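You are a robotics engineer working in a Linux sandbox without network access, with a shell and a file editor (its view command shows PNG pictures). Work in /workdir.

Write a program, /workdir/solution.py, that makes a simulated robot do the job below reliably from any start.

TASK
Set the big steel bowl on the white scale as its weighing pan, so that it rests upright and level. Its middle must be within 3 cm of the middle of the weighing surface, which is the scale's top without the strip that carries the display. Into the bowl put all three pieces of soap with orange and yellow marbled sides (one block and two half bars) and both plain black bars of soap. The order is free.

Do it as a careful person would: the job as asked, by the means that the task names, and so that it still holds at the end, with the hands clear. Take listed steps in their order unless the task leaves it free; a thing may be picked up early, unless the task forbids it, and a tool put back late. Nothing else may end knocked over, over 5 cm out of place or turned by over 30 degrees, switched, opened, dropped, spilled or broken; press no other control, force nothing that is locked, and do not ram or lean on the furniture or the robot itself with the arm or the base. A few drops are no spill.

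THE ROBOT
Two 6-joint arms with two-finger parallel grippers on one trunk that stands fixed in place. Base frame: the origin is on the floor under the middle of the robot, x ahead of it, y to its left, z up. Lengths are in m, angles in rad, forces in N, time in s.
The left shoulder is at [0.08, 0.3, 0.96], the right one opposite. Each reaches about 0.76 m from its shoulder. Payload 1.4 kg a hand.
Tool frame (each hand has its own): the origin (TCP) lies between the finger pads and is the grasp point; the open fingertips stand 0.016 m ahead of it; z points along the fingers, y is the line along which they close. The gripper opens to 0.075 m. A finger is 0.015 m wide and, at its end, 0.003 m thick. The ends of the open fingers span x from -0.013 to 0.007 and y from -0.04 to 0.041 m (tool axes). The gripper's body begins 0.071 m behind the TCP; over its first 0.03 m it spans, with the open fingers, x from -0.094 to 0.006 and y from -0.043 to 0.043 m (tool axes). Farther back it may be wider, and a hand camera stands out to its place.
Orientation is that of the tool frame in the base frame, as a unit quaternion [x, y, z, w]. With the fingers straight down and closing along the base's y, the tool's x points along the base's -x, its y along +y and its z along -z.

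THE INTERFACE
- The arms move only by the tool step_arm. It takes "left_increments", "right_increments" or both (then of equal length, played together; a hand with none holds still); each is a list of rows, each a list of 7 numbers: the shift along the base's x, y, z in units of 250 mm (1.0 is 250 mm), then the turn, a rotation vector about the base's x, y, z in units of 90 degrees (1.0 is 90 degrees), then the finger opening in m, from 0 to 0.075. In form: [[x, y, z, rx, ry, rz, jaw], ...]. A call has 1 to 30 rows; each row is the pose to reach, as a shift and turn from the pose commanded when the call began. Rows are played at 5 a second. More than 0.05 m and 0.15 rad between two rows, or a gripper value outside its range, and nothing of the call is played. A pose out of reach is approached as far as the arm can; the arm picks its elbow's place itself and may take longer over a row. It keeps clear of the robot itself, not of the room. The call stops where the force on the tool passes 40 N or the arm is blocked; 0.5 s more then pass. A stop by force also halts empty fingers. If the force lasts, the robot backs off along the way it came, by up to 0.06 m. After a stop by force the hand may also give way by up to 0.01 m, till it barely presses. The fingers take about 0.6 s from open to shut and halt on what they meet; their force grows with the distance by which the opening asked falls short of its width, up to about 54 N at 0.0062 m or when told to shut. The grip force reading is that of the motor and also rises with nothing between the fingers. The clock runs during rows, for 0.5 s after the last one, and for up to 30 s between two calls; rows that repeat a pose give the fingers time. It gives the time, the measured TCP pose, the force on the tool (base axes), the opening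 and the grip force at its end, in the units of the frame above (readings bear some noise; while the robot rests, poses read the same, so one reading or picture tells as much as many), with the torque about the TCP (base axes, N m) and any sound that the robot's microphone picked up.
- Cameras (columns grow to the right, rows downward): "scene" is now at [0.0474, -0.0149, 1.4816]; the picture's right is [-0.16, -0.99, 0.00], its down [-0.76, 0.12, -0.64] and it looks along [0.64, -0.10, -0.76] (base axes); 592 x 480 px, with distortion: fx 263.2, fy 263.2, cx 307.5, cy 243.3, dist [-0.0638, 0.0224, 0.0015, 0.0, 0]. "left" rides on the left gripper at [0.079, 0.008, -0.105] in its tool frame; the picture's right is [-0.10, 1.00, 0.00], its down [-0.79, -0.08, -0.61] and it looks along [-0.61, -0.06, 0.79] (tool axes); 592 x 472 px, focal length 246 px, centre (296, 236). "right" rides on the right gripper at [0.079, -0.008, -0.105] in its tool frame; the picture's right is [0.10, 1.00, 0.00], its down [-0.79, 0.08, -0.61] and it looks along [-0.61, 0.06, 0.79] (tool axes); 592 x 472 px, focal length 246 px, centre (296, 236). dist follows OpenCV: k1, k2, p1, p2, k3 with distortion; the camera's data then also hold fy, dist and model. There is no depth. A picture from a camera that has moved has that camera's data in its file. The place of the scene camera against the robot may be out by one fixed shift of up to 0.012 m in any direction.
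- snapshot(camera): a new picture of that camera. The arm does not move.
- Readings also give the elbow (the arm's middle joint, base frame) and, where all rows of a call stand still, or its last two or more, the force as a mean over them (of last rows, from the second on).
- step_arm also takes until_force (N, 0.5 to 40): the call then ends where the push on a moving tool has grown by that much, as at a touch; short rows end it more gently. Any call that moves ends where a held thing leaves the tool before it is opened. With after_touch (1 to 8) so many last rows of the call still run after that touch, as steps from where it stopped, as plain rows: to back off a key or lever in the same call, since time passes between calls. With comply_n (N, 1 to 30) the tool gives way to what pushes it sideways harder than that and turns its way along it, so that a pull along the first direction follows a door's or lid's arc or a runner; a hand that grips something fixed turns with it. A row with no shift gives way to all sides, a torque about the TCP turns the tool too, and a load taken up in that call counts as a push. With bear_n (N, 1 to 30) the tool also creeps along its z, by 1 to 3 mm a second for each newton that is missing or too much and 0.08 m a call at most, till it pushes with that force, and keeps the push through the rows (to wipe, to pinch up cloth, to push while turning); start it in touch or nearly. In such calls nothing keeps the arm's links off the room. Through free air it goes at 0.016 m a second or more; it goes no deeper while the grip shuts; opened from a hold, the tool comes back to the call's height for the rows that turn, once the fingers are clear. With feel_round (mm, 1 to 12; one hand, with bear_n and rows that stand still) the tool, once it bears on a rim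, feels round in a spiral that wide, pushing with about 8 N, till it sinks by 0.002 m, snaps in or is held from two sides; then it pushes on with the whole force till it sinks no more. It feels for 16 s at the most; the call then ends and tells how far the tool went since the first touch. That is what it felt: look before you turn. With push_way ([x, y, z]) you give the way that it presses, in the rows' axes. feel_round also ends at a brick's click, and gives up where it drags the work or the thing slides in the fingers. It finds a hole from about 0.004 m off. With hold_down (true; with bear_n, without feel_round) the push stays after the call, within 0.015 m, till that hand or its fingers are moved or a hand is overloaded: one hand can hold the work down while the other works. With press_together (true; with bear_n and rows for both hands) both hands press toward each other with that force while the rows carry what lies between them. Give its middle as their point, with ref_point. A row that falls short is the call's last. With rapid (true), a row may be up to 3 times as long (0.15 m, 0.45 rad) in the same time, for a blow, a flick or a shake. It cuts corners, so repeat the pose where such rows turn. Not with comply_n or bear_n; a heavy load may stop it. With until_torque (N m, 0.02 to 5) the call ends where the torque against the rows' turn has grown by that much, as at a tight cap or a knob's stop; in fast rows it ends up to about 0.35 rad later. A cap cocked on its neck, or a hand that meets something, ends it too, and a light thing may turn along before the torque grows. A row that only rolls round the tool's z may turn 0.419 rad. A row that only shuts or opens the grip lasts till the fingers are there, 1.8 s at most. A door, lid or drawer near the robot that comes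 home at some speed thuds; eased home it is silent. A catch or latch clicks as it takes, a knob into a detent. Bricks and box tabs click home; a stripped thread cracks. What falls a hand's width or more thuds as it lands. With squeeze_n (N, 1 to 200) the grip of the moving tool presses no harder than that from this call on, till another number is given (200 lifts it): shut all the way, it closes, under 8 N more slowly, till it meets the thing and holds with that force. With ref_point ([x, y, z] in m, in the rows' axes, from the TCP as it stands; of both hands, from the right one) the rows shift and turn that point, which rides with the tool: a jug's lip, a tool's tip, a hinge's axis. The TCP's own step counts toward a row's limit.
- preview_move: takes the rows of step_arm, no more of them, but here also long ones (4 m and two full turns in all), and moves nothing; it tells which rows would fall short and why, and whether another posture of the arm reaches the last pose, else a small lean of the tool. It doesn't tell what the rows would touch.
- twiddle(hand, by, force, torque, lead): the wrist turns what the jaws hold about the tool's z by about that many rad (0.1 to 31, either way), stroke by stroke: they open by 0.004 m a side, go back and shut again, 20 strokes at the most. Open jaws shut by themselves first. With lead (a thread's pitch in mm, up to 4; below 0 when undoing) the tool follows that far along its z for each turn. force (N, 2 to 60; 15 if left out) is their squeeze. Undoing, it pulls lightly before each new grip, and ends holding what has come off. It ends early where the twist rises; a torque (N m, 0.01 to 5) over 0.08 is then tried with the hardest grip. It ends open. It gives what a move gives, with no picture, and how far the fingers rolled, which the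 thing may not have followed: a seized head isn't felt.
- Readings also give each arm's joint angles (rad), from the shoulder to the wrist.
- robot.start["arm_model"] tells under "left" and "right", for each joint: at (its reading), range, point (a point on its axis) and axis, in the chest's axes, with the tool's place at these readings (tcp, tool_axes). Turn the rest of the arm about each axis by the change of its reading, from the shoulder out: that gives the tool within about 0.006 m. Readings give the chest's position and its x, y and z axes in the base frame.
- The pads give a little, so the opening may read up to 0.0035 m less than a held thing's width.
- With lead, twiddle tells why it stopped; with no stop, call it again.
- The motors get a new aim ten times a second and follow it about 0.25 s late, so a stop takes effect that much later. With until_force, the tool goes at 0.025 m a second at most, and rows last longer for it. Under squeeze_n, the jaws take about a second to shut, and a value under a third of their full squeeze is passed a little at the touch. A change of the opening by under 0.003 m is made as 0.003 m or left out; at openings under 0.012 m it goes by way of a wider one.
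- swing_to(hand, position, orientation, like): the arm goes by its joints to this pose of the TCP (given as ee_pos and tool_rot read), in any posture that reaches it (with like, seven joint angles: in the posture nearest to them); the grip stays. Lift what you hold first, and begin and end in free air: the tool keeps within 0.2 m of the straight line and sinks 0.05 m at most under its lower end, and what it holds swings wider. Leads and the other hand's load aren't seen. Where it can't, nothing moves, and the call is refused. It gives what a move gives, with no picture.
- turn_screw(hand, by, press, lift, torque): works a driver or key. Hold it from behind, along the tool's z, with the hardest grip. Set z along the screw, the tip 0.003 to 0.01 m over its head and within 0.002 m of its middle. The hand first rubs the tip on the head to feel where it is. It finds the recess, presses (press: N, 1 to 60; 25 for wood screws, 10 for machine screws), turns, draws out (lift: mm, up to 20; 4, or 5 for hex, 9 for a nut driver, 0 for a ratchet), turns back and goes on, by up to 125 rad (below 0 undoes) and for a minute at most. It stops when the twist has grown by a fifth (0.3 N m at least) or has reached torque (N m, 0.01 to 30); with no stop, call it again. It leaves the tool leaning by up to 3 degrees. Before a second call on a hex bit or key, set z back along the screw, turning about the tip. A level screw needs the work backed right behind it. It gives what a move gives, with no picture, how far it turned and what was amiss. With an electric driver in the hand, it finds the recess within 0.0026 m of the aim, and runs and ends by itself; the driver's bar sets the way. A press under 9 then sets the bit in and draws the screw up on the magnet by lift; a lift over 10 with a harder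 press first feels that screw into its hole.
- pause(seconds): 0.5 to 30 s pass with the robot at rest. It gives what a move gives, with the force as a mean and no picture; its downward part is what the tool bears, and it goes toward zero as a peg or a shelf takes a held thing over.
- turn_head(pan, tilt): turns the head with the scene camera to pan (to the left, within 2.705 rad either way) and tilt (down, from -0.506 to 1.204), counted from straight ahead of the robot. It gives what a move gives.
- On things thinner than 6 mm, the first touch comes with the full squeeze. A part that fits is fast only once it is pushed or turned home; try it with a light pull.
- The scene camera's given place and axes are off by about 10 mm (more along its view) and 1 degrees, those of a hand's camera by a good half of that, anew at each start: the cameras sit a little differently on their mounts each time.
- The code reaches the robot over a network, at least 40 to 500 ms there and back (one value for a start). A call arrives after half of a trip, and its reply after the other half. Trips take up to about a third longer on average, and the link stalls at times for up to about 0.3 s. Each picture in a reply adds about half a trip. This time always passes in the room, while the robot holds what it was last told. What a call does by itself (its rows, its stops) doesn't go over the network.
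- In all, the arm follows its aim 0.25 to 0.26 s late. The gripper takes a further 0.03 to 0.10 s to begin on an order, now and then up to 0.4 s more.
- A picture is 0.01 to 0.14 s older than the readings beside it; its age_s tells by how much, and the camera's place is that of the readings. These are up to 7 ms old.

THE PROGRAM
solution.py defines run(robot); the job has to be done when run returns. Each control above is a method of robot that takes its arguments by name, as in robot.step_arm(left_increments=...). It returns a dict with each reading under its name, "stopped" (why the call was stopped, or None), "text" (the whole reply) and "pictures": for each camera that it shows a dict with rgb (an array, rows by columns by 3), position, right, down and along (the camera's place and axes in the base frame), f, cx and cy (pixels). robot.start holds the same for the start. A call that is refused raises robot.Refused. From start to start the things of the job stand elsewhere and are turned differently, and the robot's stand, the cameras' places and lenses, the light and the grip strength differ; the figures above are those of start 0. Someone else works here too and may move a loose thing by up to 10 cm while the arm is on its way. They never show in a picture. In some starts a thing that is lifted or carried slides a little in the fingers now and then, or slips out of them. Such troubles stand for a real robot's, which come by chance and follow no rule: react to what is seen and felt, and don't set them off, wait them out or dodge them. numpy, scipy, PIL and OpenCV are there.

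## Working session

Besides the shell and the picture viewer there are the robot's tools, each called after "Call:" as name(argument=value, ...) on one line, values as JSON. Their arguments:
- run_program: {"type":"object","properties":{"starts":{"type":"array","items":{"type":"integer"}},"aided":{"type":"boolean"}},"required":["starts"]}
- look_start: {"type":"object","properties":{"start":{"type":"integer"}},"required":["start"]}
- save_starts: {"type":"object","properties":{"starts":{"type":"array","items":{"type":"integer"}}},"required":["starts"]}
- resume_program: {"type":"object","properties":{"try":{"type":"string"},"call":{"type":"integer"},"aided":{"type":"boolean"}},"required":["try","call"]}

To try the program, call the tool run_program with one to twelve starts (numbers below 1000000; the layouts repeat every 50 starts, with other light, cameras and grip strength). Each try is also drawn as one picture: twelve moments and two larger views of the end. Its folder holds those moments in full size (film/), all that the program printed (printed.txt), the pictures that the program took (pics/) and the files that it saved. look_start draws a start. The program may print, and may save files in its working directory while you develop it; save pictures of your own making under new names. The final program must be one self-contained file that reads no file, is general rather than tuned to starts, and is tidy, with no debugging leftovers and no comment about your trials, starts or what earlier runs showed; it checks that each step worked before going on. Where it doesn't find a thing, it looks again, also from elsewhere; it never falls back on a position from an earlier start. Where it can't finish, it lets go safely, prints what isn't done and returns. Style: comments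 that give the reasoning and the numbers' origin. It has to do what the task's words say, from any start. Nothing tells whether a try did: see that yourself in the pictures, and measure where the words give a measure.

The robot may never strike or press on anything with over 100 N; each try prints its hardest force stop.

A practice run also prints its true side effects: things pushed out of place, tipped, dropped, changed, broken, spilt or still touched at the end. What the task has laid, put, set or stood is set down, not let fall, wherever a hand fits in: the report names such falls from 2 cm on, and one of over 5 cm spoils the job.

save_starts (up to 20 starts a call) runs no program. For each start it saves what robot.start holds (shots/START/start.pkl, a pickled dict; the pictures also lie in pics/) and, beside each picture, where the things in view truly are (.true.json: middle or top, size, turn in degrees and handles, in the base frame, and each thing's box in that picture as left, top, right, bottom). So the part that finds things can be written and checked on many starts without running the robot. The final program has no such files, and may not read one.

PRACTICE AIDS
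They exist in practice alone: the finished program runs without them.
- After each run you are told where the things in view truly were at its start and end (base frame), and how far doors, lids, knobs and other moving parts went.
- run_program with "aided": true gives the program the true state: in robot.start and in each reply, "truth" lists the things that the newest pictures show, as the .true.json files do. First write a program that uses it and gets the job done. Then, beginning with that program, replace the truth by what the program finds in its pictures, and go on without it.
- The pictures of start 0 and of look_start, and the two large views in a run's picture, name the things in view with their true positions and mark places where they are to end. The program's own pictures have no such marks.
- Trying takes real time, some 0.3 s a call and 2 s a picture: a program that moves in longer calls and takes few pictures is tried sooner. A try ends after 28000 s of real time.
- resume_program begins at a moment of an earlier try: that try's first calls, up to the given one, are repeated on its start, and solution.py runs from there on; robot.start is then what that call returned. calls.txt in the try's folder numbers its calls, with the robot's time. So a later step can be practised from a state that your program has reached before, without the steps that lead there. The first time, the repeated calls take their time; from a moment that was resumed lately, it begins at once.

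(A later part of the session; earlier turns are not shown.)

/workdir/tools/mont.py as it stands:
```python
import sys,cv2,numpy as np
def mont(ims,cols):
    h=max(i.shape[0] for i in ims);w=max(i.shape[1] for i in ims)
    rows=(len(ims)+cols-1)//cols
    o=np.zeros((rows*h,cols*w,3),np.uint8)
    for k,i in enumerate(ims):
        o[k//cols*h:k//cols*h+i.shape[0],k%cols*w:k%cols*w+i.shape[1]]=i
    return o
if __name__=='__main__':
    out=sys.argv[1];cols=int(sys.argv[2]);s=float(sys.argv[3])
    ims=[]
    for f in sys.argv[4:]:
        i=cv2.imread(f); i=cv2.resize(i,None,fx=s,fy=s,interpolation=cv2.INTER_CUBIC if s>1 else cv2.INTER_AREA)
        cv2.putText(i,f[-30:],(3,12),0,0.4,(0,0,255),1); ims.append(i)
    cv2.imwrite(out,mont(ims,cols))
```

```bash
cd /workdir && cat src/p2.py
```

```text
# --------------------------------------------------------------------------------- vision

def ramp(value, low, high):
    return np.clip((value - low) / (high - low), 0, 1)


class View:
    """A picture with its camera, its edges by direction, and what its colours could be."""
    WAYS = 12                                                 # edge directions, 15 degrees apart

    def __init__(self, picture, position=None, axes=None):
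        given = np.array([picture[name] for name in ('right', 'down', 'along')]).T
        self.position = np.array(picture['position']) if position is None else position
        self.axes = given if axes is None else axes
        self.focal = np.array([picture['f'], picture.get('fy', picture['f'])])
        self.middle = np.array([picture['cx'], picture['cy']])
        rgb = np.ascontiguousarray(picture['rgb'], np.float32) / 255
        if 'dist' in picture:
            lens = np.vstack([np.c_[np.diag(self.focal), self.middle], UP])
            rgb = cv2.undistort(rgb, lens, np.array(picture['dist'], float))
        self.rgb = rgb
        self.seen = np.pad(np.ones(np.subtract(rgb.shape[:2], 6), np.float32), 3)
        self.edges = {0: self.find_edges()}
        self.colours = {}

    def find_edges(self):
        # The square root lifts the faint edges of the black bars.
        smooth = cv2.GaussianBlur(np.sqrt(self.rgb + 0.004), (0, 0), 0.7)
        gx, gy = (cv2.Sobel(smooth, cv2.CV_32F, *order) / 8 for order in ((1, 0), (0, 1)))
        xx, xy, yy = (cv2.GaussianBlur(product.sum(2), (0, 0), 0.5) for product in (gx * gx, gx * gy, gy * gy))
        # Dividing by the strongest response nearby makes faint and strong edges count alike
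        # and keeps their crests sharp; 0.012 is what the grain of a picture gives.
        norm = 0.55 * cv2.dilate(np.sqrt(xx + yy), np.ones((5, 5))) + 0.012 * 0.55
        ways = np.arange(self.WAYS) * 2 * np.pi / self.WAYS
        return np.array([np.sqrt(np.maximum(0, (xx - yy) * np.cos(way) + 2 * xy * np.sin(way) - 0.7 * (xx + yy)))
                         / norm for way in ways], np.float32)

    def judge_colours(self, bench_points):
        """Rate each pixel as marbled, black or white, against the bare bench in this very light."""
        rgb = cv2.GaussianBlur(self.rgb, (0, 0), 0.7) + 0.03
        red, green, blue = np.log(rgb).transpose(2, 0, 1)
        pixels = self.pixels(bench_points[None])
        usable = self.at(self.seen, pixels) > 0.5
        if usable.sum() < 20:
            pixels, usable = self.middle * RANDOM.uniform(0, 2, (1, 500, 2)), np.ones((1, 500), bool)
        warmth = np.clip(np.median(self.at(red - blue, pixels)[usable]), 0.3, 0.8)
        light = np.percentile(self.at(green, pixels)[usable], 60)
        hue = (green - blue) / np.maximum(red - blue, 0.1)    # bench 0.7, marbling 0.6 to 0.8, clay 0.45
        self.colours = {
            'marbled': ramp(red - blue, warmth + 0.2, warmth + 0.55) * ramp(hue, 0.42, 0.56)
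            * ramp(red - light, -0.95, -0.65),
            # The black bars' tops shine blue-grey; their sides are very dark and tinted by the bench.
            'black': np.maximum(ramp(red - blue, 0.3, 0.1) * ramp(red - light, -0.1, -0.4),
                                ramp(red - blue, 0.7, 0.45) * ramp(red - light, -0.8, -1.1)),
            'dark': ramp(green - light, -0.2, -0.6),
            'white': ramp(abs(red - blue), 0.22, 0.1) * ramp(green - light, -0.15, 0.05)}

    def pixels(self, points):
        local = (points - self.position) @ self.axes
        return local[..., :2] / np.maximum(local[..., 2:], 0.01) * self.focal + self.middle

    @staticmethod
    def at(image, pixels):
        return cv2.remap(image.astype(np.float32, copy=False), pixels.astype(np.float32), None, cv2.INTER_LINEAR)

    def outline(self, points, margin):
        """A mask of the pixels that a convex body covers."""
        mask = np.zeros(self.seen.shape, np.uint8)
        cv2.fillConvexPoly(mask, cv2.convexHull(np.round(self.pixels(points)).astype(np.int32)), 1)
        return cv2.dilate(mask, np.ones((2 * margin + 1,) * 2, np.uint8)) > 0

    def hide(self, points, margin):
        self.seen[self.outline(points, margin)] = 0

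    def along(self, first, second, blur):
        """Edge strength along short pieces of line, and whether each piece is in sight."""
        if blur not in self.edges:
            widen = np.ones((2 * blur - 1,) * 2, np.uint8)
            self.edges[blur] = np.array([cv2.GaussianBlur(cv2.dilate(way, widen), (0, 0), blur)
                                         for way in self.edges[0]])
        first, second = self.pixels(first), self.pixels(second)
        step, pixels = second - first, (first + second) / 2
        way = np.round(np.arctan2(step[..., 0], -step[..., 1]) * self.WAYS / np.pi) % self.WAYS
        seen = self.at(self.seen, pixels)
        rows, columns = self.seen.shape
        pixels[..., 1] += way * rows
        return self.at(self.edges[blur].reshape(-1, columns), pixels) * seen, seen


def weighted(values, weights, doubt=0.0):
    """Weighted mean; doubt adds weight that counts as zero, so a sliver in sight proves little."""
    return (values * weights).sum(-1) / (weights.sum(-1) + doubt + 1e-12)


def unit_box():
    """Pieces of the edges and points of the faces of a unit cube, with the faces they belong to."""
    normals = np.vstack([np.eye(3), -np.eye(3)])
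    edges, faces = [], []
    for a, b in itertools.combinations(range(6), 2):
        way = abs(np.cross(normals[a], normals[b]))
        if way.any():
            edges += [((normals[a] + normals[b]) / 2 + t * way, way, a, b) for t in np.linspace(-0.38, 0.38, 8)]
    for a, s, t in itertools.product(range(6), (-0.3, 0, 0.3), (-0.3, 0, 0.3)):
        faces.append((normals[a] / 2 + s * normals[(a + 1) % 3] + t * normals[(a + 2) % 3], a))
    return [normals] + [np.array(column) for rows in (edges, faces) for column in zip(*rows)]


NORMALS, EDGE_AT, EDGE_WAY, EDGE_FACE_A, EDGE_FACE_B, FACE_AT, FACE_OF = unit_box()


def match_box(view, colour, centre, axes, size, blur):
    """How well a box at each pose fits: its edges, and its colour inside and just around it."""
    eye = np.einsum('ni,nij->nj', view.position - centre, axes)
    facing = (eye @ NORMALS.T - np.tile(size, 2) / 2) / length(eye)[:, None]
    a, b = facing[:, EDGE_FACE_A] > 0, facing[:, EDGE_FACE_B] > 0
    share = (EDGE_WAY @ size) * np.sqrt(1.01 - np.square(eye / length(eye)[:, None] @ EDGE_WAY.T))
    ends = [placed((EDGE_AT + end * EDGE_WAY) * size, centre, axes) for end in (-0.02, 0.02)]
    strength, seen = view.along(*ends, blur)
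    edges = weighted(strength, share * (a | b) * seen, 0.1 * (share * (a | b)).sum(1))
    area = np.maximum(facing, 0)[:, FACE_OF] / size[FACE_OF % 3]
    if colour == 'marbled':
        area[:, FACE_OF == 2] *= 0.3                           # the top may be the pink crust
    pixels = view.pixels(placed(FACE_AT * size, centre, axes))
    inside = weighted(view.at(view.colours[colour], pixels), area * view.at(view.seen, pixels), 0.1 * area.sum(1))
    pixels = view.pixels(placed(EDGE_AT * (size + 0.012), centre, axes))
    around = weighted(view.at(view.colours[colour], pixels), share * (a ^ b) * view.at(view.seen, pixels))
    return edges, inside, around


def box_score(*arguments):
    edges, inside, around = match_box(*arguments)
    return edges + 0.5 * (inside - around)


def rim_score(view, centre, axes, blur):
    """How well the two circles of the bowl's lip fit, for each pose of the rim's middle."""
    angle = np.linspace(0, 2 * np.pi, 90, endpoint=False)[:, None]
    radius = np.array([RIM_OUTER, RIM_INNER])
    ends = [placed(vector(radius * np.cos(angle + end), radius * np.sin(angle + end), 0).reshape(-1, 3),
                   centre, axes) for end in (-0.01, 0.01)]
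    return weighted(*view.along(*ends, blur), doubt=15)


def in_batches(score, trials):
    return np.concatenate([score(trials[at:at + 2000]) for at in range(0, len(trials), 2000)])


def bench_grid(front, depth, step):
    """Places on the bench from its front edge back, over the width that the arms can reach."""
    x, y = np.mgrid[front:front + depth:step, -0.75:0.8:step]
    return vector(x, y, BENCH).reshape(-1, 3)


def find_front(view):
    """The x of the bench's front edge: the long line with the lit top behind it and shade before."""
    x, y = np.meshgrid(np.arange(0.25, 0.7, 0.002), np.arange(-0.45, 0.55, 0.01), indexing='ij')
    strength, seen = view.along(vector(x, y - 0.002, BENCH), vector(x, y + 0.002, BENCH), 1)
    top, side = (view.at(view.rgb[..., 1], view.pixels(vector(x + step, y, BENCH))) for step in (0.008, -0.008))
    score = weighted(strength * (top - side), seen, doubt=20)
    return x[score.argmax(), 0] if score.max() > 0.04 else None


def refine_box(view, colour, box, spread=0.004):
    """Slide and turn a box on its support till it fits best; gives the box and its score."""
    def cost(trials):
        return -box_score(view, colour, vector(*trials.T[:2], box.centre[2]), about(2, trials[:, 2]), box.size, 0)
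    best, lowest = minimise(cost, [*box.centre[:2], box.yaw], [spread, spread, 0.008 / box.size[:2].max()], 8, 100)
    return Box(box.kind, [*best[:2], box.centre[2]], best[2], box.size), -lowest


def search_box(view, colour, size, places, tries=3):
    """The best fits of a box that stands on one of these places, turned in any way."""
    centres = places + UP * size[2] / 2
    patch = cv2.blur(view.colours[colour] * view.seen, (3, 3))
    centres = centres[view.at(patch, view.pixels(centres[:, None]))[:, 0] > 0.45]
    if not len(centres):
        return []
    yaws = np.arange(0, np.pi, np.pi / 12)
    trials = np.c_[np.repeat(centres, len(yaws), 0), np.tile(yaws, len(centres))]
    scores = in_batches(lambda some: box_score(view, colour, some[:, :3], about(2, some[:, 3]), size, 1), trials)
    found = []
    for _ in range(tries):
        best = trials[scores.argmax()]
        found.append(refine_box(view, colour, Box(colour, best[:3], best[3], size)))
        scores[length(trials[:, :3] - best[:3]) < 0.03] = -1
    return found


PLATE = np.array([*SCALE[:2], 0.002])                          # of the scale only its top shows


def refine_scale(view, scale, spread=0.004):
    plate, score = refine_box(view, 'white', Box('scale', scale.centre + UP * SCALE[2] / 2, scale.yaw, PLATE), spread)
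    return Box('scale', plate.centre - UP * SCALE[2] / 2, plate.yaw, SCALE), score


def find_scale(view, front):
    """The scale, with its x axis towards the display; None if it isn't in sight."""
    found = search_box(view, 'white', PLATE, bench_grid(front + 0.07, 0.2, 0.008) + UP * (SCALE[2] - 0.001), 8)
    plate, score = max(found, key=lambda fit: fit[1], default=(None, 0))
    if score < 0.6:
        return None
    # The display and its key darken one end of the top more than the maker's name does the other.
    x, y = np.mgrid[0.07:0.1:0.002, -0.07:0.07:0.002]
    ends = [view.at(view.rgb[..., 0], view.pixels(placed(vector(way * x, y, 0), plate.centre, plate.axes)))
            for way in (1, -1)]
    marked = [np.mean(np.percentile(end, 80) - end) for end in ends]
    return Box('scale', plate.centre - UP * SCALE[2] / 2, plate.yaw + np.pi * (marked[1] > marked[0]), SCALE)


def refine_bowl(view, foot, spread=0.004):
    best, lowest = minimise(lambda some: -rim_score(view, vector(*some.T, foot[2] + RIM_HEIGHT), np.eye(3), 0),
                            foot[:2], [spread] * 2, 6, 100)
    return Bowl([*best, foot[2]]), -lowest


def find_bowl(view, room):
    """The bowl, on the bench or on the scale; None if it isn't in sight."""
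    feet = bench_grid(room.front, 0.36, 0.006)
    feet[:, 2] = room.level_at(feet)
    angle = np.linspace(-2, 2, 16)
    wall = vector(0.105 * np.cos(angle), 0.105 * np.sin(angle), RIM_HEIGHT)

    def score(some):
        # The wall mirrors the dim room, which tells the bowl from other round things.
        dark = view.at(view.colours['dark'], view.pixels(some[:, None] + wall)).mean(1)
        return rim_score(view, some + UP * RIM_HEIGHT, np.eye(3), 1) + 0.15 * dark

    bowl, fit = refine_bowl(view, feet[in_batches(score, feet).argmax()])
    return bowl if fit > 0.25 else None


def range_error(view, scale, bowl):
    """The camera's error along its view, from how large the scale and the bowl look."""
    position, sight = view.position, (scale.centre - view.position) / length(scale.centre - view.position)
    shifts = np.linspace(-0.042, 0.042, 15)
    scores = []
    for shift in shifts:
        view.position = position + shift * sight
        scores.append(0.5 * refine_scale(view, scale)[1] + refine_bowl(view, bowl.foot, 0.008)[1] - 15 * shift ** 2)
    view.position = position
    return shifts[np.convolve(scores, (1, 2, 1), 'same').argmax()] * sight


def resting_ways(kind):
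    """The sizes that a piece shows on each of its faces, and that a stack of two shows."""
    long, wide, thin = SOAP[kind]
    ways = [((long, wide, thin), 1), ((long, thin, wide), 1), ((wide, thin, long), 1)]
    if kind == 'black bar':
        ways.append(((long, wide, 2 * thin), 2))
    if kind == 'marbled half bar':
        ways.append(((long, thin, 2 * wide), 2))
    return [(np.array(size), count) for size, count in ways]
```

```bash
cd /workdir && cat src/p3.py
```

```text
# ----------------------------------------------------------------------------- kinematics

# Link lengths and joint ranges, as the robot's arm model gives them.
UPPER_ARM, FOREARM, ELBOW_KINK, WRIST_LINK = 0.264, np.hypot(0.245, 0.06), np.arctan2(0.06, 0.245), 0.074
SHOULDER_OUT = 0.02
WRIST_TO_TCP = np.array([0.044, 0.0, 0.1663])
WRIST_RANGE = np.array([1.535, 1.535, 2.059])                  # pitch, yaw and roll, either way
POINTING_AHEAD = np.array([[0.0, 0.0, 1.0], [0.0, 1.0, 0.0], [-1.0, 0.0, 0.0]])


def shoulder(side):
    return np.array([0.06, 0.3 * side, 0.96])


def joints_for(side, position, axes):
    """The six joint angles for a pose, and the length by which the arm could still stretch."""
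    x, z = axes[..., 0], axes[..., 2]
    wrist = position - axes @ WRIST_TO_TCP - shoulder(side)
    swing = np.arctan2(wrist[..., 1], wrist[..., 0])
    c, s = np.cos(swing), np.sin(swing)
    pitch = np.arctan2(-z[..., 2], z[..., 0] * c + z[..., 1] * s)
    yaw = np.arcsin(np.clip(z[..., 1] * c - z[..., 0] * s, -1, 1))
    out = np.hypot(wrist[..., 0], wrist[..., 1]) - SHOULDER_OUT - WRIST_LINK * np.cos(pitch)
    up = wrist[..., 2] + WRIST_LINK * np.sin(pitch)
    span = np.hypot(out, up)
    bend = np.arccos(np.clip((span ** 2 - UPPER_ARM ** 2 - FOREARM ** 2) / (2 * UPPER_ARM * FOREARM), -1, 1))
    lift = np.arctan2(out, up) - np.arctan2(FOREARM * np.sin(bend), UPPER_ARM + FOREARM * np.cos(bend))
    unrolled = -vector(np.sin(pitch) * c, np.sin(pitch) * s, np.cos(pitch))
    roll = np.arctan2((np.cross(unrolled, x) * z).sum(-1), (unrolled * x).sum(-1))
    flex = pitch - (lift + bend + ELBOW_KINK - np.pi / 2)
    return np.stack([swing, lift, bend, flex, yaw, roll], -1), UPPER_ARM + FOREARM - span


def pose_for(side, joints):
    swing, lift, bend, flex, yaw, roll = np.moveaxis(joints, -1, 0)
    pitch = lift + bend + ELBOW_KINK + flex - np.pi / 2
    out = SHOULDER_OUT + UPPER_ARM * np.sin(lift) + FOREARM * np.sin(lift + bend) + WRIST_LINK * np.cos(pitch)
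    up = UPPER_ARM * np.cos(lift) + FOREARM * np.cos(lift + bend) - WRIST_LINK * np.sin(pitch)
    axes = about(2, swing) @ about(1, pitch) @ about(2, yaw) @ POINTING_AHEAD @ about(2, roll)
    return shoulder(side) + vector(out * np.cos(swing), out * np.sin(swing), up) + axes @ WRIST_TO_TCP, axes


def joint_slack(joints):
    """What is left of the tightest joint's range, at 0.1 m per rad so that it compares with lengths."""
    return 0.1 * np.minimum((WRIST_RANGE - abs(joints[..., 3:])).min(-1), 2.6 - joints[..., 2])


def hand_shape(opening):
    """The hand as spheres in the tool frame: centres and radii. The first FINGER_SPHERES are fingers."""
    spheres = []
    for way in (1, -1):
        for t in (0, 0.1, 0.2, 0.32, 0.45, 0.6, 0.8, 1):        # from the tip of the wedge to its base
            radius = 0.0015 + 0.009 * t ** 1.5
            front, back = 0.006 - 0.002 * t - radius, -0.003 - 0.087 * t + radius
            spheres += [(x, way * (opening / 2 + radius), 0.015 - 0.076 * t, radius)
                        for x in (front, (front + back) / 2, back)]
    spheres += [(x, y, -0.086, 0.017) for x in (-0.079, -0.044, -0.009) for y in (-0.03, -0.01, 0.01, 0.03)]
    spheres += [(-0.044, 0, z, 0.035) for z in (-0.12, -0.145, -0.17)]                     # wrist
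    spheres += [(x, 0, -0.123 + 0.12 * x, 0.007) for x in np.arange(-0.005, 0.07, 0.01)]   # camera stalk
    spheres += [(0.085, 0, -0.113, 0.021)]                                                 # camera
    spheres = np.array(spheres)
    return spheres[:, :3], spheres[:, 3]


FINGER_SPHERES = 48
# The finger's outline as its own camera sees it: x, distance outside the pad's face, z.
FINGER_OUTLINE = np.array([[-41, 0, -38], [-7.3, 0, 12], [8, 0.8, 14.5], [8.3, 7.2, -17.3], [6.5, 19.4, -41]]) / 1000


# ------------------------------------------------------------------------------------ arms

class Arm:
    """One arm. It is told true poses and allows for how far its readings were seen to be off."""

    def __init__(self, robot, name):
        self.robot, self.name, self.side = robot, name, 1 if name == 'left' else -1
        self.note(robot.start)
        self.aim = self.reading                                # the pose last commanded
        self.opening = OPEN                                    # the opening last commanded
        self.load = np.zeros((0, 3))                           # points of what it holds, tool frame
        self.shift, self.twist = np.zeros(3), np.eye(3)        # from the pose read to the true one
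        self.looks = 0
        picture, (position, axes) = robot.start['pictures'][name], self.reading
        self.camera_at = (picture['position'] - position) @ axes
        self.camera_axes = axes.T @ np.array([picture[way] for way in ('right', 'down', 'along')]).T

    def note(self, reply):
        self.reading = (np.array(reply[self.name + '_ee_pos']),
                        Rotation.from_quat(reply[self.name + '_tool_rot']).as_matrix())
        self.width = reply[self.name + '_gripper_width']

    @property
    def pose(self):
        return self.reading[0] + self.shift, self.twist @ self.reading[1]

    def as_read(self, position, axes):
        return position - self.shift, self.twist.T @ axes

    def slack(self, position, axes):
        """How far within the arm's reach a pose lies."""
        joints, spare = joints_for(self.side, *self.as_read(position, axes))
        return np.minimum(spare, joint_slack(joints))

    def within_reach(self, position, axes):
        """Draw a command back from beyond full stretch, where the robot would discard it."""
        for _ in range(3):
            beyond = 0.001 - joints_for(self.side, position, axes)[1]
            if beyond > 0:
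                outward = position - axes @ WRIST_TO_TCP - shoulder(self.side) + WRIST_LINK * UP
                position = position - outward / length(outward) * beyond
        return position, axes

    def play(self, poses, pace=0.03, hold=0):
        """Command poses (as read) in turn, at most pace per row; hold adds rows at the last one."""
        path = [self.aim]
        for position, axes in (self.within_reach(*pose) for pose in poses):
            start, start_axes = path[-1]
            turn = turn_between(start_axes, axes)
            count = int(np.ceil(max(length(position - start) / pace, length(turn) / (4 * pace), 0.01)))
            path += [(start + (position - start) * k / count, rotation(turn * k / count) @ start_axes)
                     for k in range(1, count + 1)]
        path = path[1:] + path[-1:] * hold
        for at in range(0, len(path), 30):
            part = path[at:at + 30]
            rows = [[*(position - self.aim[0]) / 0.25, *turn_between(self.aim[1], axes) / (np.pi / 2), self.opening]
                    for position, axes in part]
            reply = self.robot.step_arm(**{self.name + '_increments': rows})
            self.note(reply)
            # After a stop or a row out of reach the robot counts on from where the hand is.
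            self.aim = self.reading if reply['stopped'] or 'out of reach' in reply['text'] else part[-1]
            if len(self.load) and self.width < self.held_width / 2:
                self.load = self.load[:0]
                raise Setback('it slipped out of the fingers')
            if reply['stopped']:
                raise Setback('the arm was stopped: %s' % reply['stopped'])

    def set_opening(self, opening, give=0.0):
        """Move the fingers; give lifts the command meanwhile, as the arm stops pressing down."""
        self.opening = float(np.clip(opening, 0, OPEN))
        self.play([(self.aim[0] + give * UP, self.aim[1])], hold=4)

    def move(self, position, axes, pace=0.015, tolerance=0.002):
        """Go straight to a pose and work off the sag. Gives the distance that is left."""
        goal, goal_axes = self.as_read(position, axes)
        for attempt in range(4):
            miss, turn = goal - self.reading[0], turn_between(self.reading[1], goal_axes)
            if attempt and length(miss) < tolerance and length(turn) < 0.02:
                break
            gain = 0.8 if attempt else 1.0
            lead = self.aim[0] + gain * miss - goal
            # The arm is a spring of about 0.3 N per mm: this bound keeps a blocked hand under 10 N.
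            lead *= min(1, 0.03 / (length(lead) + 1e-9))
            lead_turn = np.clip(turn_between(goal_axes, rotation(gain * turn) @ self.aim[1]), -0.1, 0.1)
            self.play([(goal + lead, rotation(lead_turn) @ goal_axes)], pace)
        return length(goal - self.reading[0])

    def travel(self, position, axes, room):
        """Go to a pose in an arc that keeps the hand and its load clear of the room's things."""
        first, last = (joints_for(self.side, *pose)[0] for pose in (self.reading, self.as_read(position, axes)))
        centres, radii = hand_shape(max(self.width, self.opening))
        coarse = np.r_[0:FINGER_SPHERES:4, 2:FINGER_SPHERES:7, FINGER_SPHERES:len(radii):2, -1]
        load = self.load[::max(1, len(self.load) // 30)]
        centres, radii = np.vstack([centres[coarse], load]), np.r_[radii[coarse], np.zeros(len(load))]
        t = (1 - np.cos(np.linspace(0, np.pi, 20)[1:])) / 2     # closer together near both ends
        bows = np.sin(np.pi * np.outer(t, (1, 2, 3)))

        def arcs(trials):
            return first + np.outer(t, last - first) + bows @ trials.reshape(-1, 3, 6)

        def cost(trials):
            joints = arcs(trials)
            at, turned = pose_for(self.side, joints)
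            points = placed(centres, at + self.shift, self.twist @ turned)
            gaps = (np.minimum(room.gap(points), room.stock_gap(points)) - radii).min(-1)
            # 35 mm covers the sag and the corners that the lagging arm cuts.
            return (300 * np.square(short_of(0.035, gaps)).sum(1) + 30 * short_of(0.006, joint_slack(joints)).sum(1)
                    + 3 * short_of(min(0.3, first[2], last[2]), joints[..., 2]).sum(1)
                    + length(np.diff(at, axis=1)).sum(1) + 0.15 * np.square(trials).sum(1))

        raised = np.zeros(18)
        raised[1] = -0.25 * min(1, 8 * length(position - self.pose[0]))
        best, _ = minimise(cost, raised, np.repeat([0.14, 0.07, 0.04], 6), 12, 150)
        path = list(zip(*pose_for(self.side, arcs(best)[0])))
        self.play([(at + 0.006 * UP, turned) for at, turned in path])       # the arm hangs about 6 mm low

    def look(self, picture=None):
        """A view from the hand's camera, with the hand itself and its load masked."""
        picture = picture or self.robot.snapshot(camera=self.name)['pictures'][self.name]
        position, axes = self.pose
        view = View(picture, position + axes @ self.camera_at, axes @ self.camera_axes)
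        centres, radii = hand_shape(self.width)
        lumps = centres[:, None] + radii[:, None, None] * NORMALS
        half = FINGER_SPHERES // 2
        for part in (lumps[:half], lumps[half:FINGER_SPHERES], self.load):
            if len(part):
                view.hide(placed(part.reshape(-1, 3), position, axes), 4)
        view.hide(placed(CORNERS * (0.1, 0.12, 0.04) + (-0.04, 0, -0.076), position, axes), 4)
        return view

    def calibrate_camera(self, picture):
        """Find where the camera really sits, from the open fingers in a picture: it may be 8 mm off."""
        view = View(picture, self.camera_at, self.camera_axes)
        t = np.linspace(0, len(FINGER_OUTLINE) - 1, 41)
        line = np.array([np.interp(t, range(len(FINGER_OUTLINE)), part) for part in FINGER_OUTLINE.T]).T
        fingers = np.array([(line + (0, OPEN / 2, 0)) * (1, way, 1) for way in (1, -1)])
        ends = fingers[:, :-1].reshape(-1, 3), fingers[:, 1:].reshape(-1, 3)
        best = np.zeros(3)
        for blur, spread in ((3, 0.005), (0, 0.0015)):
            best, lowest = minimise(lambda some: -view.along(*(end - some[:, None] for end in ends), blur)[0].mean(1),
                                    best, [spread] * 3, 8, 400)
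        return self.camera_at + best, -lowest

    def correct(self, view, pivot, score, wide=False):
        """Find the camera's true pose from a thing at pivot and set the arm's error from it.

        score(centres, axes, blur) rates poses of the thing. Gives the score and the motion
        (shift, turn about pivot) from where the thing was expected to where it is seen.
        """
        doubt = np.array([0.012, 0.012, 0.008, 0.04, 0.04, 0.12]) * (1 if self.looks else 1.6)

        def cost(blur):
            return lambda some: (0.008 * np.square(some / doubt).sum(1)
                                 - score(pivot + some[:, :3], rotation(some[:, 3:]), blur))

        coarse = [minimise(cost(4), np.zeros(6), doubt * scale, 6, 500)[0] for scale in (0.5, 1, 1.5)]
        middle = [minimise(cost(2), start, doubt * 0.35, 7, 250)[0] for start in coarse]
        best, lowest = min((minimise(cost(0), start, doubt * 0.15, 12, 200) for start in middle), key=lambda fit: fit[1])
        return -lowest, best[:3], rotation(best[3:])

    def learn(self, pivot, shift, turn):
        """The thing at pivot showed moved by this much, so the hand is off by the opposite."""
        position, axes = self.pose
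        self.shift = pivot + turn.T @ (position - pivot - shift) - self.reading[0]
        self.twist = turn.T @ self.twist
        self.looks += 1
```

```bash
cd /workdir && cat src/p4.py && cat tools/lib.py && cat solution.py | head -150
```

```text
# -------------------------------------------------------------------------------- planning

class Room:
    """What is known of the bench: its front edge, the scale, the bowl and the soap."""

    def __init__(self, front, scale, bowl, pieces=(), pile=()):
        self.front, self.scale, self.bowl = front, scale, bowl
        self.pieces, self.pile = list(pieces), list(pile)      # on the bench, and in the bowl

    @property
    def pan(self):
        """The middle of the weighing surface."""
        return self.scale.centre + self.scale.axes @ (-DISPLAY_STRIP / 2, 0, SCALE[2] / 2)

    def without(self, *pieces):
        return Room(self.front, self.scale, self.bowl, [p for p in self.pieces if p not in pieces], self.pile)

    def level_at(self, places):
        """The height of what a thing would stand on at these places."""
        over_scale = self.scale.gap(vector(places[..., 0], places[..., 1], self.scale.centre[2])) < 0
        return np.where(over_scale, self.scale.top, BENCH)

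    def gap(self, points):
        gaps = points[..., 2] - BENCH
        for thing in [self.scale, self.bowl] + self.pieces + self.pile:
            if thing is not None:
                gaps = np.minimum(gaps, thing.gap(points))
        return gaps

    def stock_gap(self, points):
        """Distance from where other soap may stand: anywhere behind the strip, but not in the bowl."""
        gaps = np.maximum(self.front + STOCK_FROM - points[..., 0], points[..., 2] - BENCH - STOCK_HEIGHT)
        if self.bowl is not None:
            gaps = np.maximum(gaps, 0.17 - length((points - self.bowl.foot)[..., :2]))
        return gaps


class Grip:
    """How to take a piece: the hand's pose on it, the way back from there, and the opening."""

    def __init__(self, position, axes, back, width, cost):
        self.position, self.axes, self.back, self.width, self.cost = position, axes, back, width, cost
        self.opening = opening_for(width)


def opening_for(width):
    return min(OPEN, width + 0.026)


STAND_OFF = 0.055        # from here the fingertips are clear of a piece and the camera shows all of it


def plan_grip(arm, room, piece, quarter, lean):
    """A grip with the fingers heading along one of the piece's four level directions.

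    lean is the tilt wished for. Leaning forward, the hand takes the near end and can lay the
    piece down flat; leaning back, it takes the far end and the piece hangs deep into the bowl.
    """
    heading = piece.yaw + quarter * np.pi / 2
    run, width = piece.size[quarter % 2], piece.size[1 - quarter % 2]
    ahead = about(2, heading)[:, 0]
    centres, radii = hand_shape(opening_for(width))
    finger = np.arange(len(radii)) < FINGER_SPHERES
    under = [other for other in room.pieces if other.gap(piece.centre - UP * (piece.size[2] / 2 + 0.005)) < 0]
    others, skin = room.without(piece, *under), piece.skin()[::3]
    wish = np.array([lean, 0, 0, -np.sign(lean) * max(0, run / 2 - 0.019),
                     max(0, piece.size[2] / 2 - 0.016), max(0, lean) * 0.8])

    def unpack(trials):
        tilt, bank, skew, along, height, slope = trials.T
        return (piece.centre + along[:, None] * ahead + height[:, None] * UP, hand_axes(heading + skew, tilt, bank),
                hand_axes(heading + skew, slope, bank) @ -UP)

    def cost(trials):
        position, axes, back = unpack(trials)
        total = abs(trials - wish) @ (0.02, 0.05, 0.04, 0.6, 0.4, 0.005)
        # The pads' faces in the closed grip: deep enough on the piece, but not on what it lies on.
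        tips = placed(hand_shape(width)[0][:FINGER_SPHERES], position, axes)[..., 2].reshape(len(trials), 2, -1).min(2)
        total += 4 * short_of(piece.bottom + 0.007, tips.min(1)) + 4 * short_of(tips.max(1), piece.top - 0.014)
        total += 4 * short_of(abs(trials[:, 3]), run / 2 - 0.014) + short_of(abs(trials[:, 1:3]), 0.2).sum(1)
        total += short_of(trials[:, 5], 1.2) + short_of(-0.5, trials[:, 5])
        for away in (0, STAND_OFF / 2, STAND_OFF):
            at = position + away * back
            points = placed(centres, at, axes)
            margin = np.where(finger & (points[..., 2] < piece.top), 0.003, 0.014)
            total += 6 * short_of(0.01, arm.slack(at, axes))
            total += 4 * short_of(margin + radii, others.gap(points)).max(1)
            total += 4 * short_of(0.014, others.bowl.gap(points) - radii).max(1)
            for near in [piece] + under:
                total += 2 * short_of(0.006 + radii, near.gap(points))[:, 0 if near is piece else FINGER_SPHERES:].max(1)
            # Stock cannot stand right against the piece, and is the likelier the farther from it.
            stock = np.maximum(room.stock_gap(points), 0.055 - piece.gap(points))
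            total += 0.7 * short_of(0.01 + radii, stock).max(1)
            if away:
                total += 3 * short_of(0.006, others.gap(skin + away * back[:, None] + 0.004 * UP).min(1))
        return total

    best, lowest = minimise(cost, wish, [0.3, 0.06, 0.08, 0.008, 0.004, 0.3], 12, 120)
    return Grip(*(part[0] for part in unpack(best[None])), width, lowest)


class Lay:
    """How to lay a piece into the bowl: the hand's pose at the touch, and the way back from it."""

    def __init__(self, position, axes, back, cost):
        self.position, self.axes, self.back, self.cost = position, axes, back, cost


FEEL_FROM = 0.045        # the hand feels its way over this length, as the pile is known only roughly


def plan_lay(arm, room, load, width):
    """The pose that brings the middle of a held piece lowest in the bowl.

    Whatever height is left at the release the piece may still slide or topple down. The bowl is
    at the end of the arm's reach, so the hand comes in tilted, its camera outside the rim.
    """
    bowl, middle = room.bowl, load.mean(0)
    centres, radii = hand_shape(width + 0.014)
    lengthwise = np.linalg.svd(load - middle, full_matrices=False)[2][0]
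    bearing = np.arctan2(*(bowl.foot - shoulder(arm.side))[1::-1])

    def unpack(trials):
        heading, tilt, roll, slope = trials.T[:4]
        return (bowl.foot + trials[:, 4:] @ about(2, bearing).T, hand_axes(bearing + heading, tilt) @ about(2, roll),
                hand_axes(bearing + heading, slope) @ -UP)

    def clearance(points):
        return np.min([bowl.above_floor(points)] + [other.gap(points) for other in room.pile], 0)

    def cost(trials):
        position, axes, back = unpack(trials)
        piece = placed(load, position, axes)
        height = (position + axes @ middle - bowl.foot)[:, 2]
        upright = abs(axes @ lengthwise)[:, 2]
        # Rolled far, one finger would be under the piece; nearly upright, the piece would stay standing.
        total = height + 0.012 * abs(trials[:, 2]) + 0.3 * short_of(upright, 0.8) + 0.01 * upright
        touch = clearance(piece).min(1)
        total += 6 * short_of(0, touch) + 0.4 * abs(touch)
        # Pressed on its steep wall, the bowl tips at about 2 N.
        total += 2 * short_of(length((piece - bowl.foot)[..., :2]).max(1), 0.095) + short_of(abs(trials[:, 3]), 0.7)
        for away in (0, FEEL_FROM / 2, FEEL_FROM):
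            at = position + away * back
            points = placed(centres, at, axes)
            total += 6 * short_of(0.007, arm.slack(at, axes))
            total += 4 * short_of(0.008 + radii, bowl.gap(points)).max(1)
            total += 2 * short_of(radii, room.without(*room.pieces).gap(points)).max(1)
            if away:
                total += 3 * short_of(away / 4, clearance(piece + away * back[:, None]).min(1))
        return total

    starts = [[0, 0.8, roll, 0.3, -0.035, across, 0.08] for roll, across in
              ((0, 0), (0, 0.04), (0, -0.04), (1.5, 0), (-1.5, 0))]
    spread = [0.25, 0.15, 0.3, 0.2, 0.02, 0.015, 0.015]
    best, _ = min((minimise(cost, start, spread, 7, 100) for start in starts), key=lambda fit: fit[1])
    best, lowest = minimise(cost, best, np.multiply(spread, 0.4), 12, 120)
    return Lay(*(part[0] for part in unpack(best[None])), lowest)


def plan_transfer(arm, room, piece):
    """Of all ways to grip a piece, the one that is safest to take and lets it down lowest."""
    grips = [plan_grip(arm, room, piece, quarter, lean) for quarter in range(4) for lean in (0.7, -0.25)
             if piece.size[1 - quarter % 2] < OPEN - 0.012]
    best = min(grip.cost for grip in grips)
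    grips = sorted((grip for grip in grips if grip.cost < best + 0.03), key=lambda grip: grip.cost)[:4]
    return min(grips, key=lambda grip: grip.cost + plan_lay(arm, room, (piece.skin() - grip.position) @ grip.axes,
                                                            grip.width).cost)


def resting_guess(kind, points, room):
    """Where a piece that is let go with these surface points will lie: down flat from its low end."""
    middle = points.mean(0)
    lengthwise = np.linalg.svd(points - middle, full_matrices=False)[2][0]
    lengthwise *= np.sign(lengthwise[2])
    long, wide, _ = SOAP[kind]
    level = lengthwise * (1, 1, 0) / (length(lengthwise[:2]) + 1e-9)
    centre = middle + (level - lengthwise) * long / 2 * (1, 1, 0)
    under = [centre[2] - room.bowl.above_floor(centre)]
    under += [other.top for other in room.pile if other.gap(vector(*centre[:2], other.centre[2])) < 0]
    tall = min(wide, 0.04) if kind != 'black bar' else SOAP[kind][2]
    centre[2] = min(middle[2], max(under) + tall / 2 + 0.005)
    return Box(kind, centre, np.arctan2(level[1], level[0]), (long + 0.01, wide + 0.006, tall))


def rim_grip(foot, bearing, tilt):
    """The hand's pose on the bowl's wall at a bearing from its middle, and the way up that wall."""
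    wall = about(2, bearing) @ about(1, 0.22)                  # the wall leans out by about 13 degrees
    axes = wall @ hand_axes(np.pi / 2, tilt)
    rim = foot + about(2, bearing) @ (0.122, 0, RIM_HEIGHT)
    return rim - 0.026 * wall[..., 2], axes, wall[..., 2]


def plan_carry(arm, bowl, goal):
    """Bearings of the grip where the bowl is taken and set down, and the hand's tilt."""
    def cost(trials):
        total = abs(trials - (-1.75, -1.75, 0.72)) @ (0.01, 0.01, 0.06)
        for foot, bearing in ((bowl.foot, trials[:, 0]), (goal, trials[:, 1])):
            position, axes, up = rim_grip(foot, bearing, trials[:, 2])
            for away in (0, 0.08):
                total += 3 * short_of(0.025, arm.slack(position + away * up, axes))
        return total
    return minimise(cost, [-1.75, -1.75, 0.72], [0.3, 0.3, 0.1], 8)[0]


import sys,pickle,json,glob,time
sys.path.insert(0,'/workdir/tools')
from mont import mont
src=''.join(open(f).read() for f in sorted(glob.glob('/workdir/src/p?.py')))
open('/tmp/cat.py','w').write(src);exec(compile(src,'/tmp/cat.py','exec'))
np.set_printoptions(precision=3,suppress=True,linewidth=200)
def start(n): return pickle.load(open(f'/workdir/shots/{n}/start.pkl','rb'))
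def truth(n):
    d=json.load(open(f'/workdir/shots/{n}/pics/000_scene.true.json'));return d if isinstance(d,list) else d['things']
def T(t,name): return [o for o in t if name in o['name']]
def bgr(v,s=1,g=1):
    return cv2.resize((255*np.clip(v.rgb[...,::-1],0,1)**g).astype(np.uint8),None,fx=s,fy=s,interpolation=cv2.INTER_CUBIC)
def seg(im,v,A,B,col,s=1):
    a,b=[((v.pixels(np.array(P))+.5)*s-.5)*16 for P in(A,B)]
    for p,q in zip(a,b):
        if abs(np.r_[p,q]).max()<1e6:cv2.line(im,tuple(map(int,p)),tuple(map(int,q)),col,1,cv2.LINE_AA,4)
E12=[(a,b) for a in range(8) for b in range(a+1,8) if bin(a^b).count('1')==1]
def drawbox(im,v,b,col,s=1):
    C=b.corners();seg(im,v,C[[a for a,_ in E12]],C[[a for _,a in E12]],col,s)
def drawrim(im,v,foot,col,s=1):
    a=np.linspace(0,2*np.pi,80)
    for r in(RIM_OUTER,RIM_INNER):
        P=vector(r*np.cos(a),r*np.sin(a),RIM_HEIGHT)+foot;seg(im,v,P[:-1:2],P[1::2],col,s)
def true_room(t,bowl_on=True):
    pan=np.array(T(t,'pan')[0]['top']);o=pan*[1,1,0];k=[x for x in t if x['name']=='marbled soap bar'][0]
    P=[Box('marbled block',k['centre'],np.radians(k['yaw']+28+90),[.045,.034,.089]),
       Box('marbled half bar',o+[-.066,.29,.916],np.radians(72),[.09,.024,.0375]),Box('marbled half bar',o+[-.067,.289,.879],np.radians(72),[.09,.024,.0375]),
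       Box('black bar',o+[-.022,.147,.9005],np.pi/2,[.087,.057,.027]),Box('black bar',o+[-.026,.141,.8735],np.pi/2,[.087,.057,.027])]
    b=np.array(T(t,'bowl')[0]['centre'])
    return Room(pan[0]-.122,Box('scale',o+[.018,0,.869],0,SCALE),Bowl(pan if bowl_on else [b[0],b[1],BENCH]),P)
def true_stock(pan):
    o=pan*[1,1,0];return [Box('',o+[.016,.312,.901],0,[.06,.108,.082]),Box('',o+[.136,.444,.893],0,[.3,.09,.066]),Box('',o+[.205,.229,.893],0,[.3,.088,.066]),Box('',o+[.22,.34,.893],0,[.3,.09,.066])]
class Fake:
    def __init__(s,n): s.start=start(n)
def describe(R):
    z=R[:,2];return f'tilt {np.degrees(np.arccos(-z[2])):.0f}'
import numpy as np, pickle
from scipy.spatial.transform import Rotation as Rot
def rv(v): return Rot.from_rotvec(v).as_matrix()
class Kin:
    def __init__(s,m,chest=(0,0,0.96)):
        k=[0,1,3,4,5,6]
        s.q0=np.array(m['at'])[k]; s.lim=np.array(m['range'])[k]
        s.pt=np.array(m['point'])[k]+chest; s.ax=np.array(m['axis'])[k]; s.ax/=np.linalg.norm(s.ax,axis=1)[:,None]
        s.p0=np.array(m['tcp'])+chest; s.R0=Rot.from_matrix(np.array(m['tool_axes']).T).as_matrix()
    def fk(s,q):
        R=np.eye(3);t=np.zeros(3);P=[];A=[]
        for i in range(6):
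            P.append(R@s.pt[i]+t);A.append(R@s.ax[i])
            Ri=rv(s.ax[i]*(q[i]-s.q0[i])); t=t+R@(s.pt[i]-Ri@s.pt[i]); R=R@Ri
        return R@s.p0+t,R@s.R0,np.array(P),np.array(A)
    def ik(s,p,R,q=None,it=60):
        q=s.q0.copy() if q is None else q.copy()
        for _ in range(it):
            pc,Rc,P,A=s.fk(q)
            e=np.r_[p-pc,0.2*Rot.from_matrix(R@Rc.T).as_rotvec()]
            if np.linalg.norm(e)<1e-4:break
            J=np.r_[np.cross(A,pc-P).T,0.2*A.T]
            d=J.T@np.linalg.solve(J@J.T+1e-4*np.eye(6),e)
            q=np.clip(q+d*min(1,0.4/np.abs(d).max()),s.lim[:,0],s.lim[:,1])
        return q,np.linalg.norm(e)
import numpy as np
from scipy.spatial.transform import Rotation as Rot
def rv(v): return Rot.from_rotvec(v).as_matrix()
SIDE={'left':1,'right':-1}
def ik(h,p,R):
    p=np.asarray(p);x,z=R[...,0],R[...,2]
    W=p-0.1663*z-0.044*x-[0.06,0.3*SIDE[h],0.96]
    az=np.arctan2(W[...,1],W[...,0]);c,s=np.cos(az),np.sin(az)
    zr=z[...,0]*c+z[...,1]*s;zt=-z[...,0]*s+z[...,1]*c
    pit=np.arctan2(-z[...,2],zr);yaw=np.arcsin(np.clip(zt,-1,1))
    r=np.hypot(W[...,0],W[...,1])-0.02-0.074*np.cos(pit);hh=W[...,2]+0.074*np.sin(pit)
    d=np.hypot(r,hh);a,b=0.264,np.hypot(.245,.06)
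    bend=np.arccos(np.clip((d*d-a*a-b*b)/(2*a*b),-1,1))
    q2=np.arctan2(r,hh)-np.arctan2(b*np.sin(bend),a+b*np.cos(bend));q3=bend+np.arctan2(.06,.245)
    q4=pit-(q2+q3-np.pi/2)
    dn=np.stack([-np.sin(pit)*c,-np.sin(pit)*s,-np.cos(pit)],-1)
    roll=np.arctan2((np.cross(dn,x)*z).sum(-1),(dn*x).sum(-1))
    return dict(az=az,q2=q2,q3=q3,q4=q4,yaw=yaw,roll=roll,spare=a+b-d)
def ok(h,p,R,sp=0.008):
    k=ik(h,p,R);return (k['spare']>sp)&(abs(k['q4'])<1.48)&(abs(k['yaw'])<1.4)&(abs(k['roll'])<1.98)
def hand(w):
    P=[]
    for s in(1,-1):
        for t in np.linspace(0,1,6):
            z=0.014-t*0.076
            for x in(0.005-0.003*t,-0.009-0.08*t,-0.002-0.04*t):
                P+= [[x,s*(w/2),z],[x,s*(w/2+0.003+0.017*t*t),z]]
    for x in np.linspace(-0.094,0.006,5):
        for y in(-.043,0,.043):
            for z in(-.071,-.1):P.append([x,y,z])
    nb=len(P)
    for t in np.linspace(0,1,8):
        for d in ([0,0.006,0],[0,-0.006,0],[0,0,0.006]):P.append(np.array([-0.015,0,-0.125])*(1-t)+t*np.array([0.085,0,-0.113])+d)
    for d in np.vstack([np.eye(3),-np.eye(3)])*0.02: P.append(np.array([0.085,0,-0.113])+d)
    for z in(-.12,-.15,-.18):
        for a in np.arange(8)*np.pi/4:P.append([-0.044+.03*np.cos(a),.03*np.sin(a),z])
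    return np.array(P)
PH=np.array([0.007,0.012,0.025,0.05,0.075,0.1,0.125]);PR=np.array([0.045,0.055,0.072,0.093,0.106,0.113,0.115])
def bowl_d(P,c):
    r=np.hypot(P[...,0]-c[0],P[...,1]-c[1]);z=P[...,2]-c[2]
    prof=np.c_[np.r_[0,PR+0.006],np.r_[0.001,PH-0.006*np.linspace(1,1,7)]]
    best=np.full(r.shape,9.)
    for a,b in zip(prof[:-1],prof[1:]):
        e=b-a;t=np.clip(((r-a[0])*e[0]+(z-a[1])*e[1])/(e@e),0,1);best=np.minimum(best,np.hypot(r-a[0]-t*e[0],z-a[1]-t*e[1]))
    return best-0.007
def floor(r): return np.interp(r,np.r_[0,PR,0.116],np.r_[0.007,PH,1])
def fk(h,q):
    az,q2,q3,q4,yaw,roll=q
    pit=q2+q3+q4-np.pi/2;e=q2+q3-np.arctan2(.06,.245);b=np.hypot(.245,.06)
    r=0.02+.264*np.sin(q2)+b*np.sin(e)+.074*np.cos(pit);z=.264*np.cos(q2)+b*np.cos(e)-.074*np.sin(pit)
    R=rv([0,0,az])@rv([0,pit,0])@rv([0,0,yaw])@np.array([[0,0,1.],[0,1,0],[-1,0,0]])@rv([0,0,roll])
    return np.array([.06+r*np.cos(az),.3*SIDE[h]+r*np.sin(az),.96+z])+.1663*R[:,2]+.044*R[:,0],R
def qof(h,p,R):
    k=ik(h,np.array(p,float),R);return np.array([k[n] for n in('az','q2','q3','q4','yaw','roll')])
import numpy as np, pickle
from scipy.spatial.transform import Rotation as Rot
np.set_printoptions(precision=4,suppress=True,linewidth=200)
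def rv(v): return Rot.from_rotvec(v).as_matrix()
def lg(R): return Rot.from_matrix(R).as_rotvec()
DOWN=np.diag([-1.,1,-1])
def ori(yaw,tilt,roll=0): return rv([0,0,yaw])@rv([0,-tilt,0])@DOWN@rv([0,0,roll])
class X:
    def __init__(s,robot):
        s.r=robot;s.last=robot.start;s.log=[robot.start]
        s.cmd={h:list(s.pose(h)) for h in('left','right')}
        s.jaw={h:min(0.075,s.last[h+'_gripper_width']) for h in s.cmd}
        s.k={h:Kin(robot.start['arm_model'][h]) for h in s.cmd} if 'arm_model' in robot.start else None
    def pose(s,h): return np.array(s.last[h+'_ee_pos']),Rot.from_quat(s.last[h+'_tool_rot']).as_matrix()
    def go(s,h,p=None,R=None,jaw=None,step=0.035,hold=0,quiet=False,**kw):
        p0,R0=s.cmd[h]; p=p0 if p is None else np.array(p,float); R=R0 if R is None else R
        if jaw is not None:s.jaw[h]=jaw
        n=int(min(30-hold,np.ceil(max(1,np.linalg.norm(p-p0)/step,np.linalg.norm(lg(R@R0.T))/(step*3.4)))))
        d=(p-p0)/0.25;r=lg(R@R0.T)/(np.pi/2)
        rows=[list(d*k/n)+list(r*k/n)+[s.jaw[h]] for k in list(range(1,n+1))+[n]*hold]
        a=s.r.step_arm(**{h+'_increments':rows},**kw); s.last=a; s.cmd[h]=[p,R]
        a['cmd']=(h,p,R);s.log.append(a)
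        pm,Rm=s.pose(h)
        extra=[l for l in a['text'].split('\n') if not any(k in l for k in('ee_pos','tool_rot','ft_force','wrist_torque','gripper_width','grasp_force','joint angles','elbow','chest','head pan','joints allow','time:'))]
        if not quiet: print(f"{a['time']:.1f}",h,p,'err',np.round((pm-p)*1000,1),np.round(np.degrees(lg(Rm@R.T)),1),'F',a[h+'_ft_force'],'T',a[h+'_wrist_torque'],'w',a[h+'_gripper_width'],a[h+'_grasp_force'],a['stopped'] or '',extra or '')
        if a['stopped'] or 'out of reach' in a['text']: s.cmd[h]=[pm,Rm]
        return a
    def snap(s,c):
        a=s.r.snapshot(camera=c);a['state']=s.last;s.log.append(a);return a
    def head(s,pan,tilt): s.last=s.r.turn_head(pan=pan,tilt=tilt)
    def save(s): pickle.dump(s.log,open('log.pkl','wb'))
def T(a,name): return [o for o in a['truth'] if name in o['name']]
def frame(y,z):
    z=np.array(z,float);z/=np.linalg.norm(z);y=np.array(y,float);y-=z*(y@z);y/=np.linalg.norm(y);return np.c_[np.cross(y,z),y,z]
def rise(x):
    for h in('left','right'):
        p=x.cmd[h][0];x.go(h,[p[0]-0.04,p[1],1.02],ori(0,0.3),quiet=True);x.go(h,[p[0]-0.03,p[1],1.12],ori(0,0.7),quiet=True)
def show(x,names=('bowl',),cam='scene'):
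    a=x.snap(cam)
    for n in names: print('   truth',[(o['name'],o.get('centre'),o['yaw'],o.get('tilt'),o.get('foot_top_z')) for o in T(a,n)])
    return a
def jgo(x,h,p,R,jaw=None,quiet=True,hold=1):
    p0,R0=x.cmd[h];qa,qb=qof(h,p0,R0),qof(h,p,R)
    if jaw is not None:x.jaw[h]=jaw
    for n in range(1,29):
        P=[fk(h,qa+(qb-qa)*k/n) for k in range(n+1)]
        if all(np.linalg.norm(a[0]-b[0])<0.04 and np.linalg.norm(lg(a[1]@b[1].T))<0.14 for a,b in zip(P,P[1:])):break
    rows=[list((a-p0)/.25)+list(lg(b@R0.T)/(np.pi/2))+[x.jaw[h]] for a,b in P[1:]+[P[-1]]*hold]
    a=x.r.step_arm(**{h+'_increments':rows});x.last=a;x.cmd[h]=list(P[-1]);a['cmd']=(h,*P[-1]);x.log.append(a)
    if 'out of reach' in a['text'] or a['stopped']:
        print([l for l in a['text'].split('\n') if 'out of reach' in l],a['stopped'],ik(h,np.array(p),R));x.cmd[h]=list(x.pose(h))
def bowl_to_scale(x,b,pan):
    az=np.radians(-100); n=np.array([np.cos(az),np.sin(az),0]); lean=np.radians(12)
    up=np.array([0,0,1.]); wall=up*np.cos(lean)+n*np.sin(lean); nor=n*np.cos(lean)-up*np.sin(lean)
    R=frame(-nor,-wall)@rv([0,-0.75,0]);rim=np.r_[b[:2],0.985]+n*0.122;g=rim-wall*0.025;d=np.r_[pan[:2]-b[:2],0]
    jgo(x,'right',rim+wall*0.06,R,jaw=0.06);q=dict(quiet=True)
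    x.go('right',g,step=0.02,**q);x.go('right',jaw=0,hold=4,**q);x.go('right',g+up*0.06,step=0.02,**q);x.go('right',g+up*0.06+d,step=0.02,**q)
    x.go('right',g+up*0.015+d,step=0.01,**q);x.go('right',jaw=0.045,hold=4,**q);x.go('right',g+up*0.018+d+wall*0.09,step=0.02,**q)
    jgo(x,'right',[0.25,-0.5,1.12],ori(-0.7,0.6))
def reach(x,h,p,R,n=3):
    for k in range(n):
        pm,Rm=x.pose(h);e=p-pm
        if k and np.linalg.norm(e)<0.002:break
        x.go(h,x.cmd[h][0]+e*(1 if k==0 else .8),R,step=0.02,quiet=True)
    print('  reached',(x.pose(h)[0]-p)*1000)
def feel(x,h,n,d=0.006):
    for k in range(n):
        z=x.pose(h)[0];a=x.go(h,x.cmd[h][0]-[0,0,d],quiet=True);print('   ',np.round((x.pose(h)[0]-z)*1000,1),round(x.pose(h)[0][2],4),a[h+'_ft_force'])
def run(robot):
    x=X(robot);x.jaw['left']=0;up=np.array([0,0,1.])
    b=np.array([.499,-.079,0]);d=np.array([np.cos(-.7),np.sin(-.7),0]);R=ori(-.7,.9);c=b-d*.088
```

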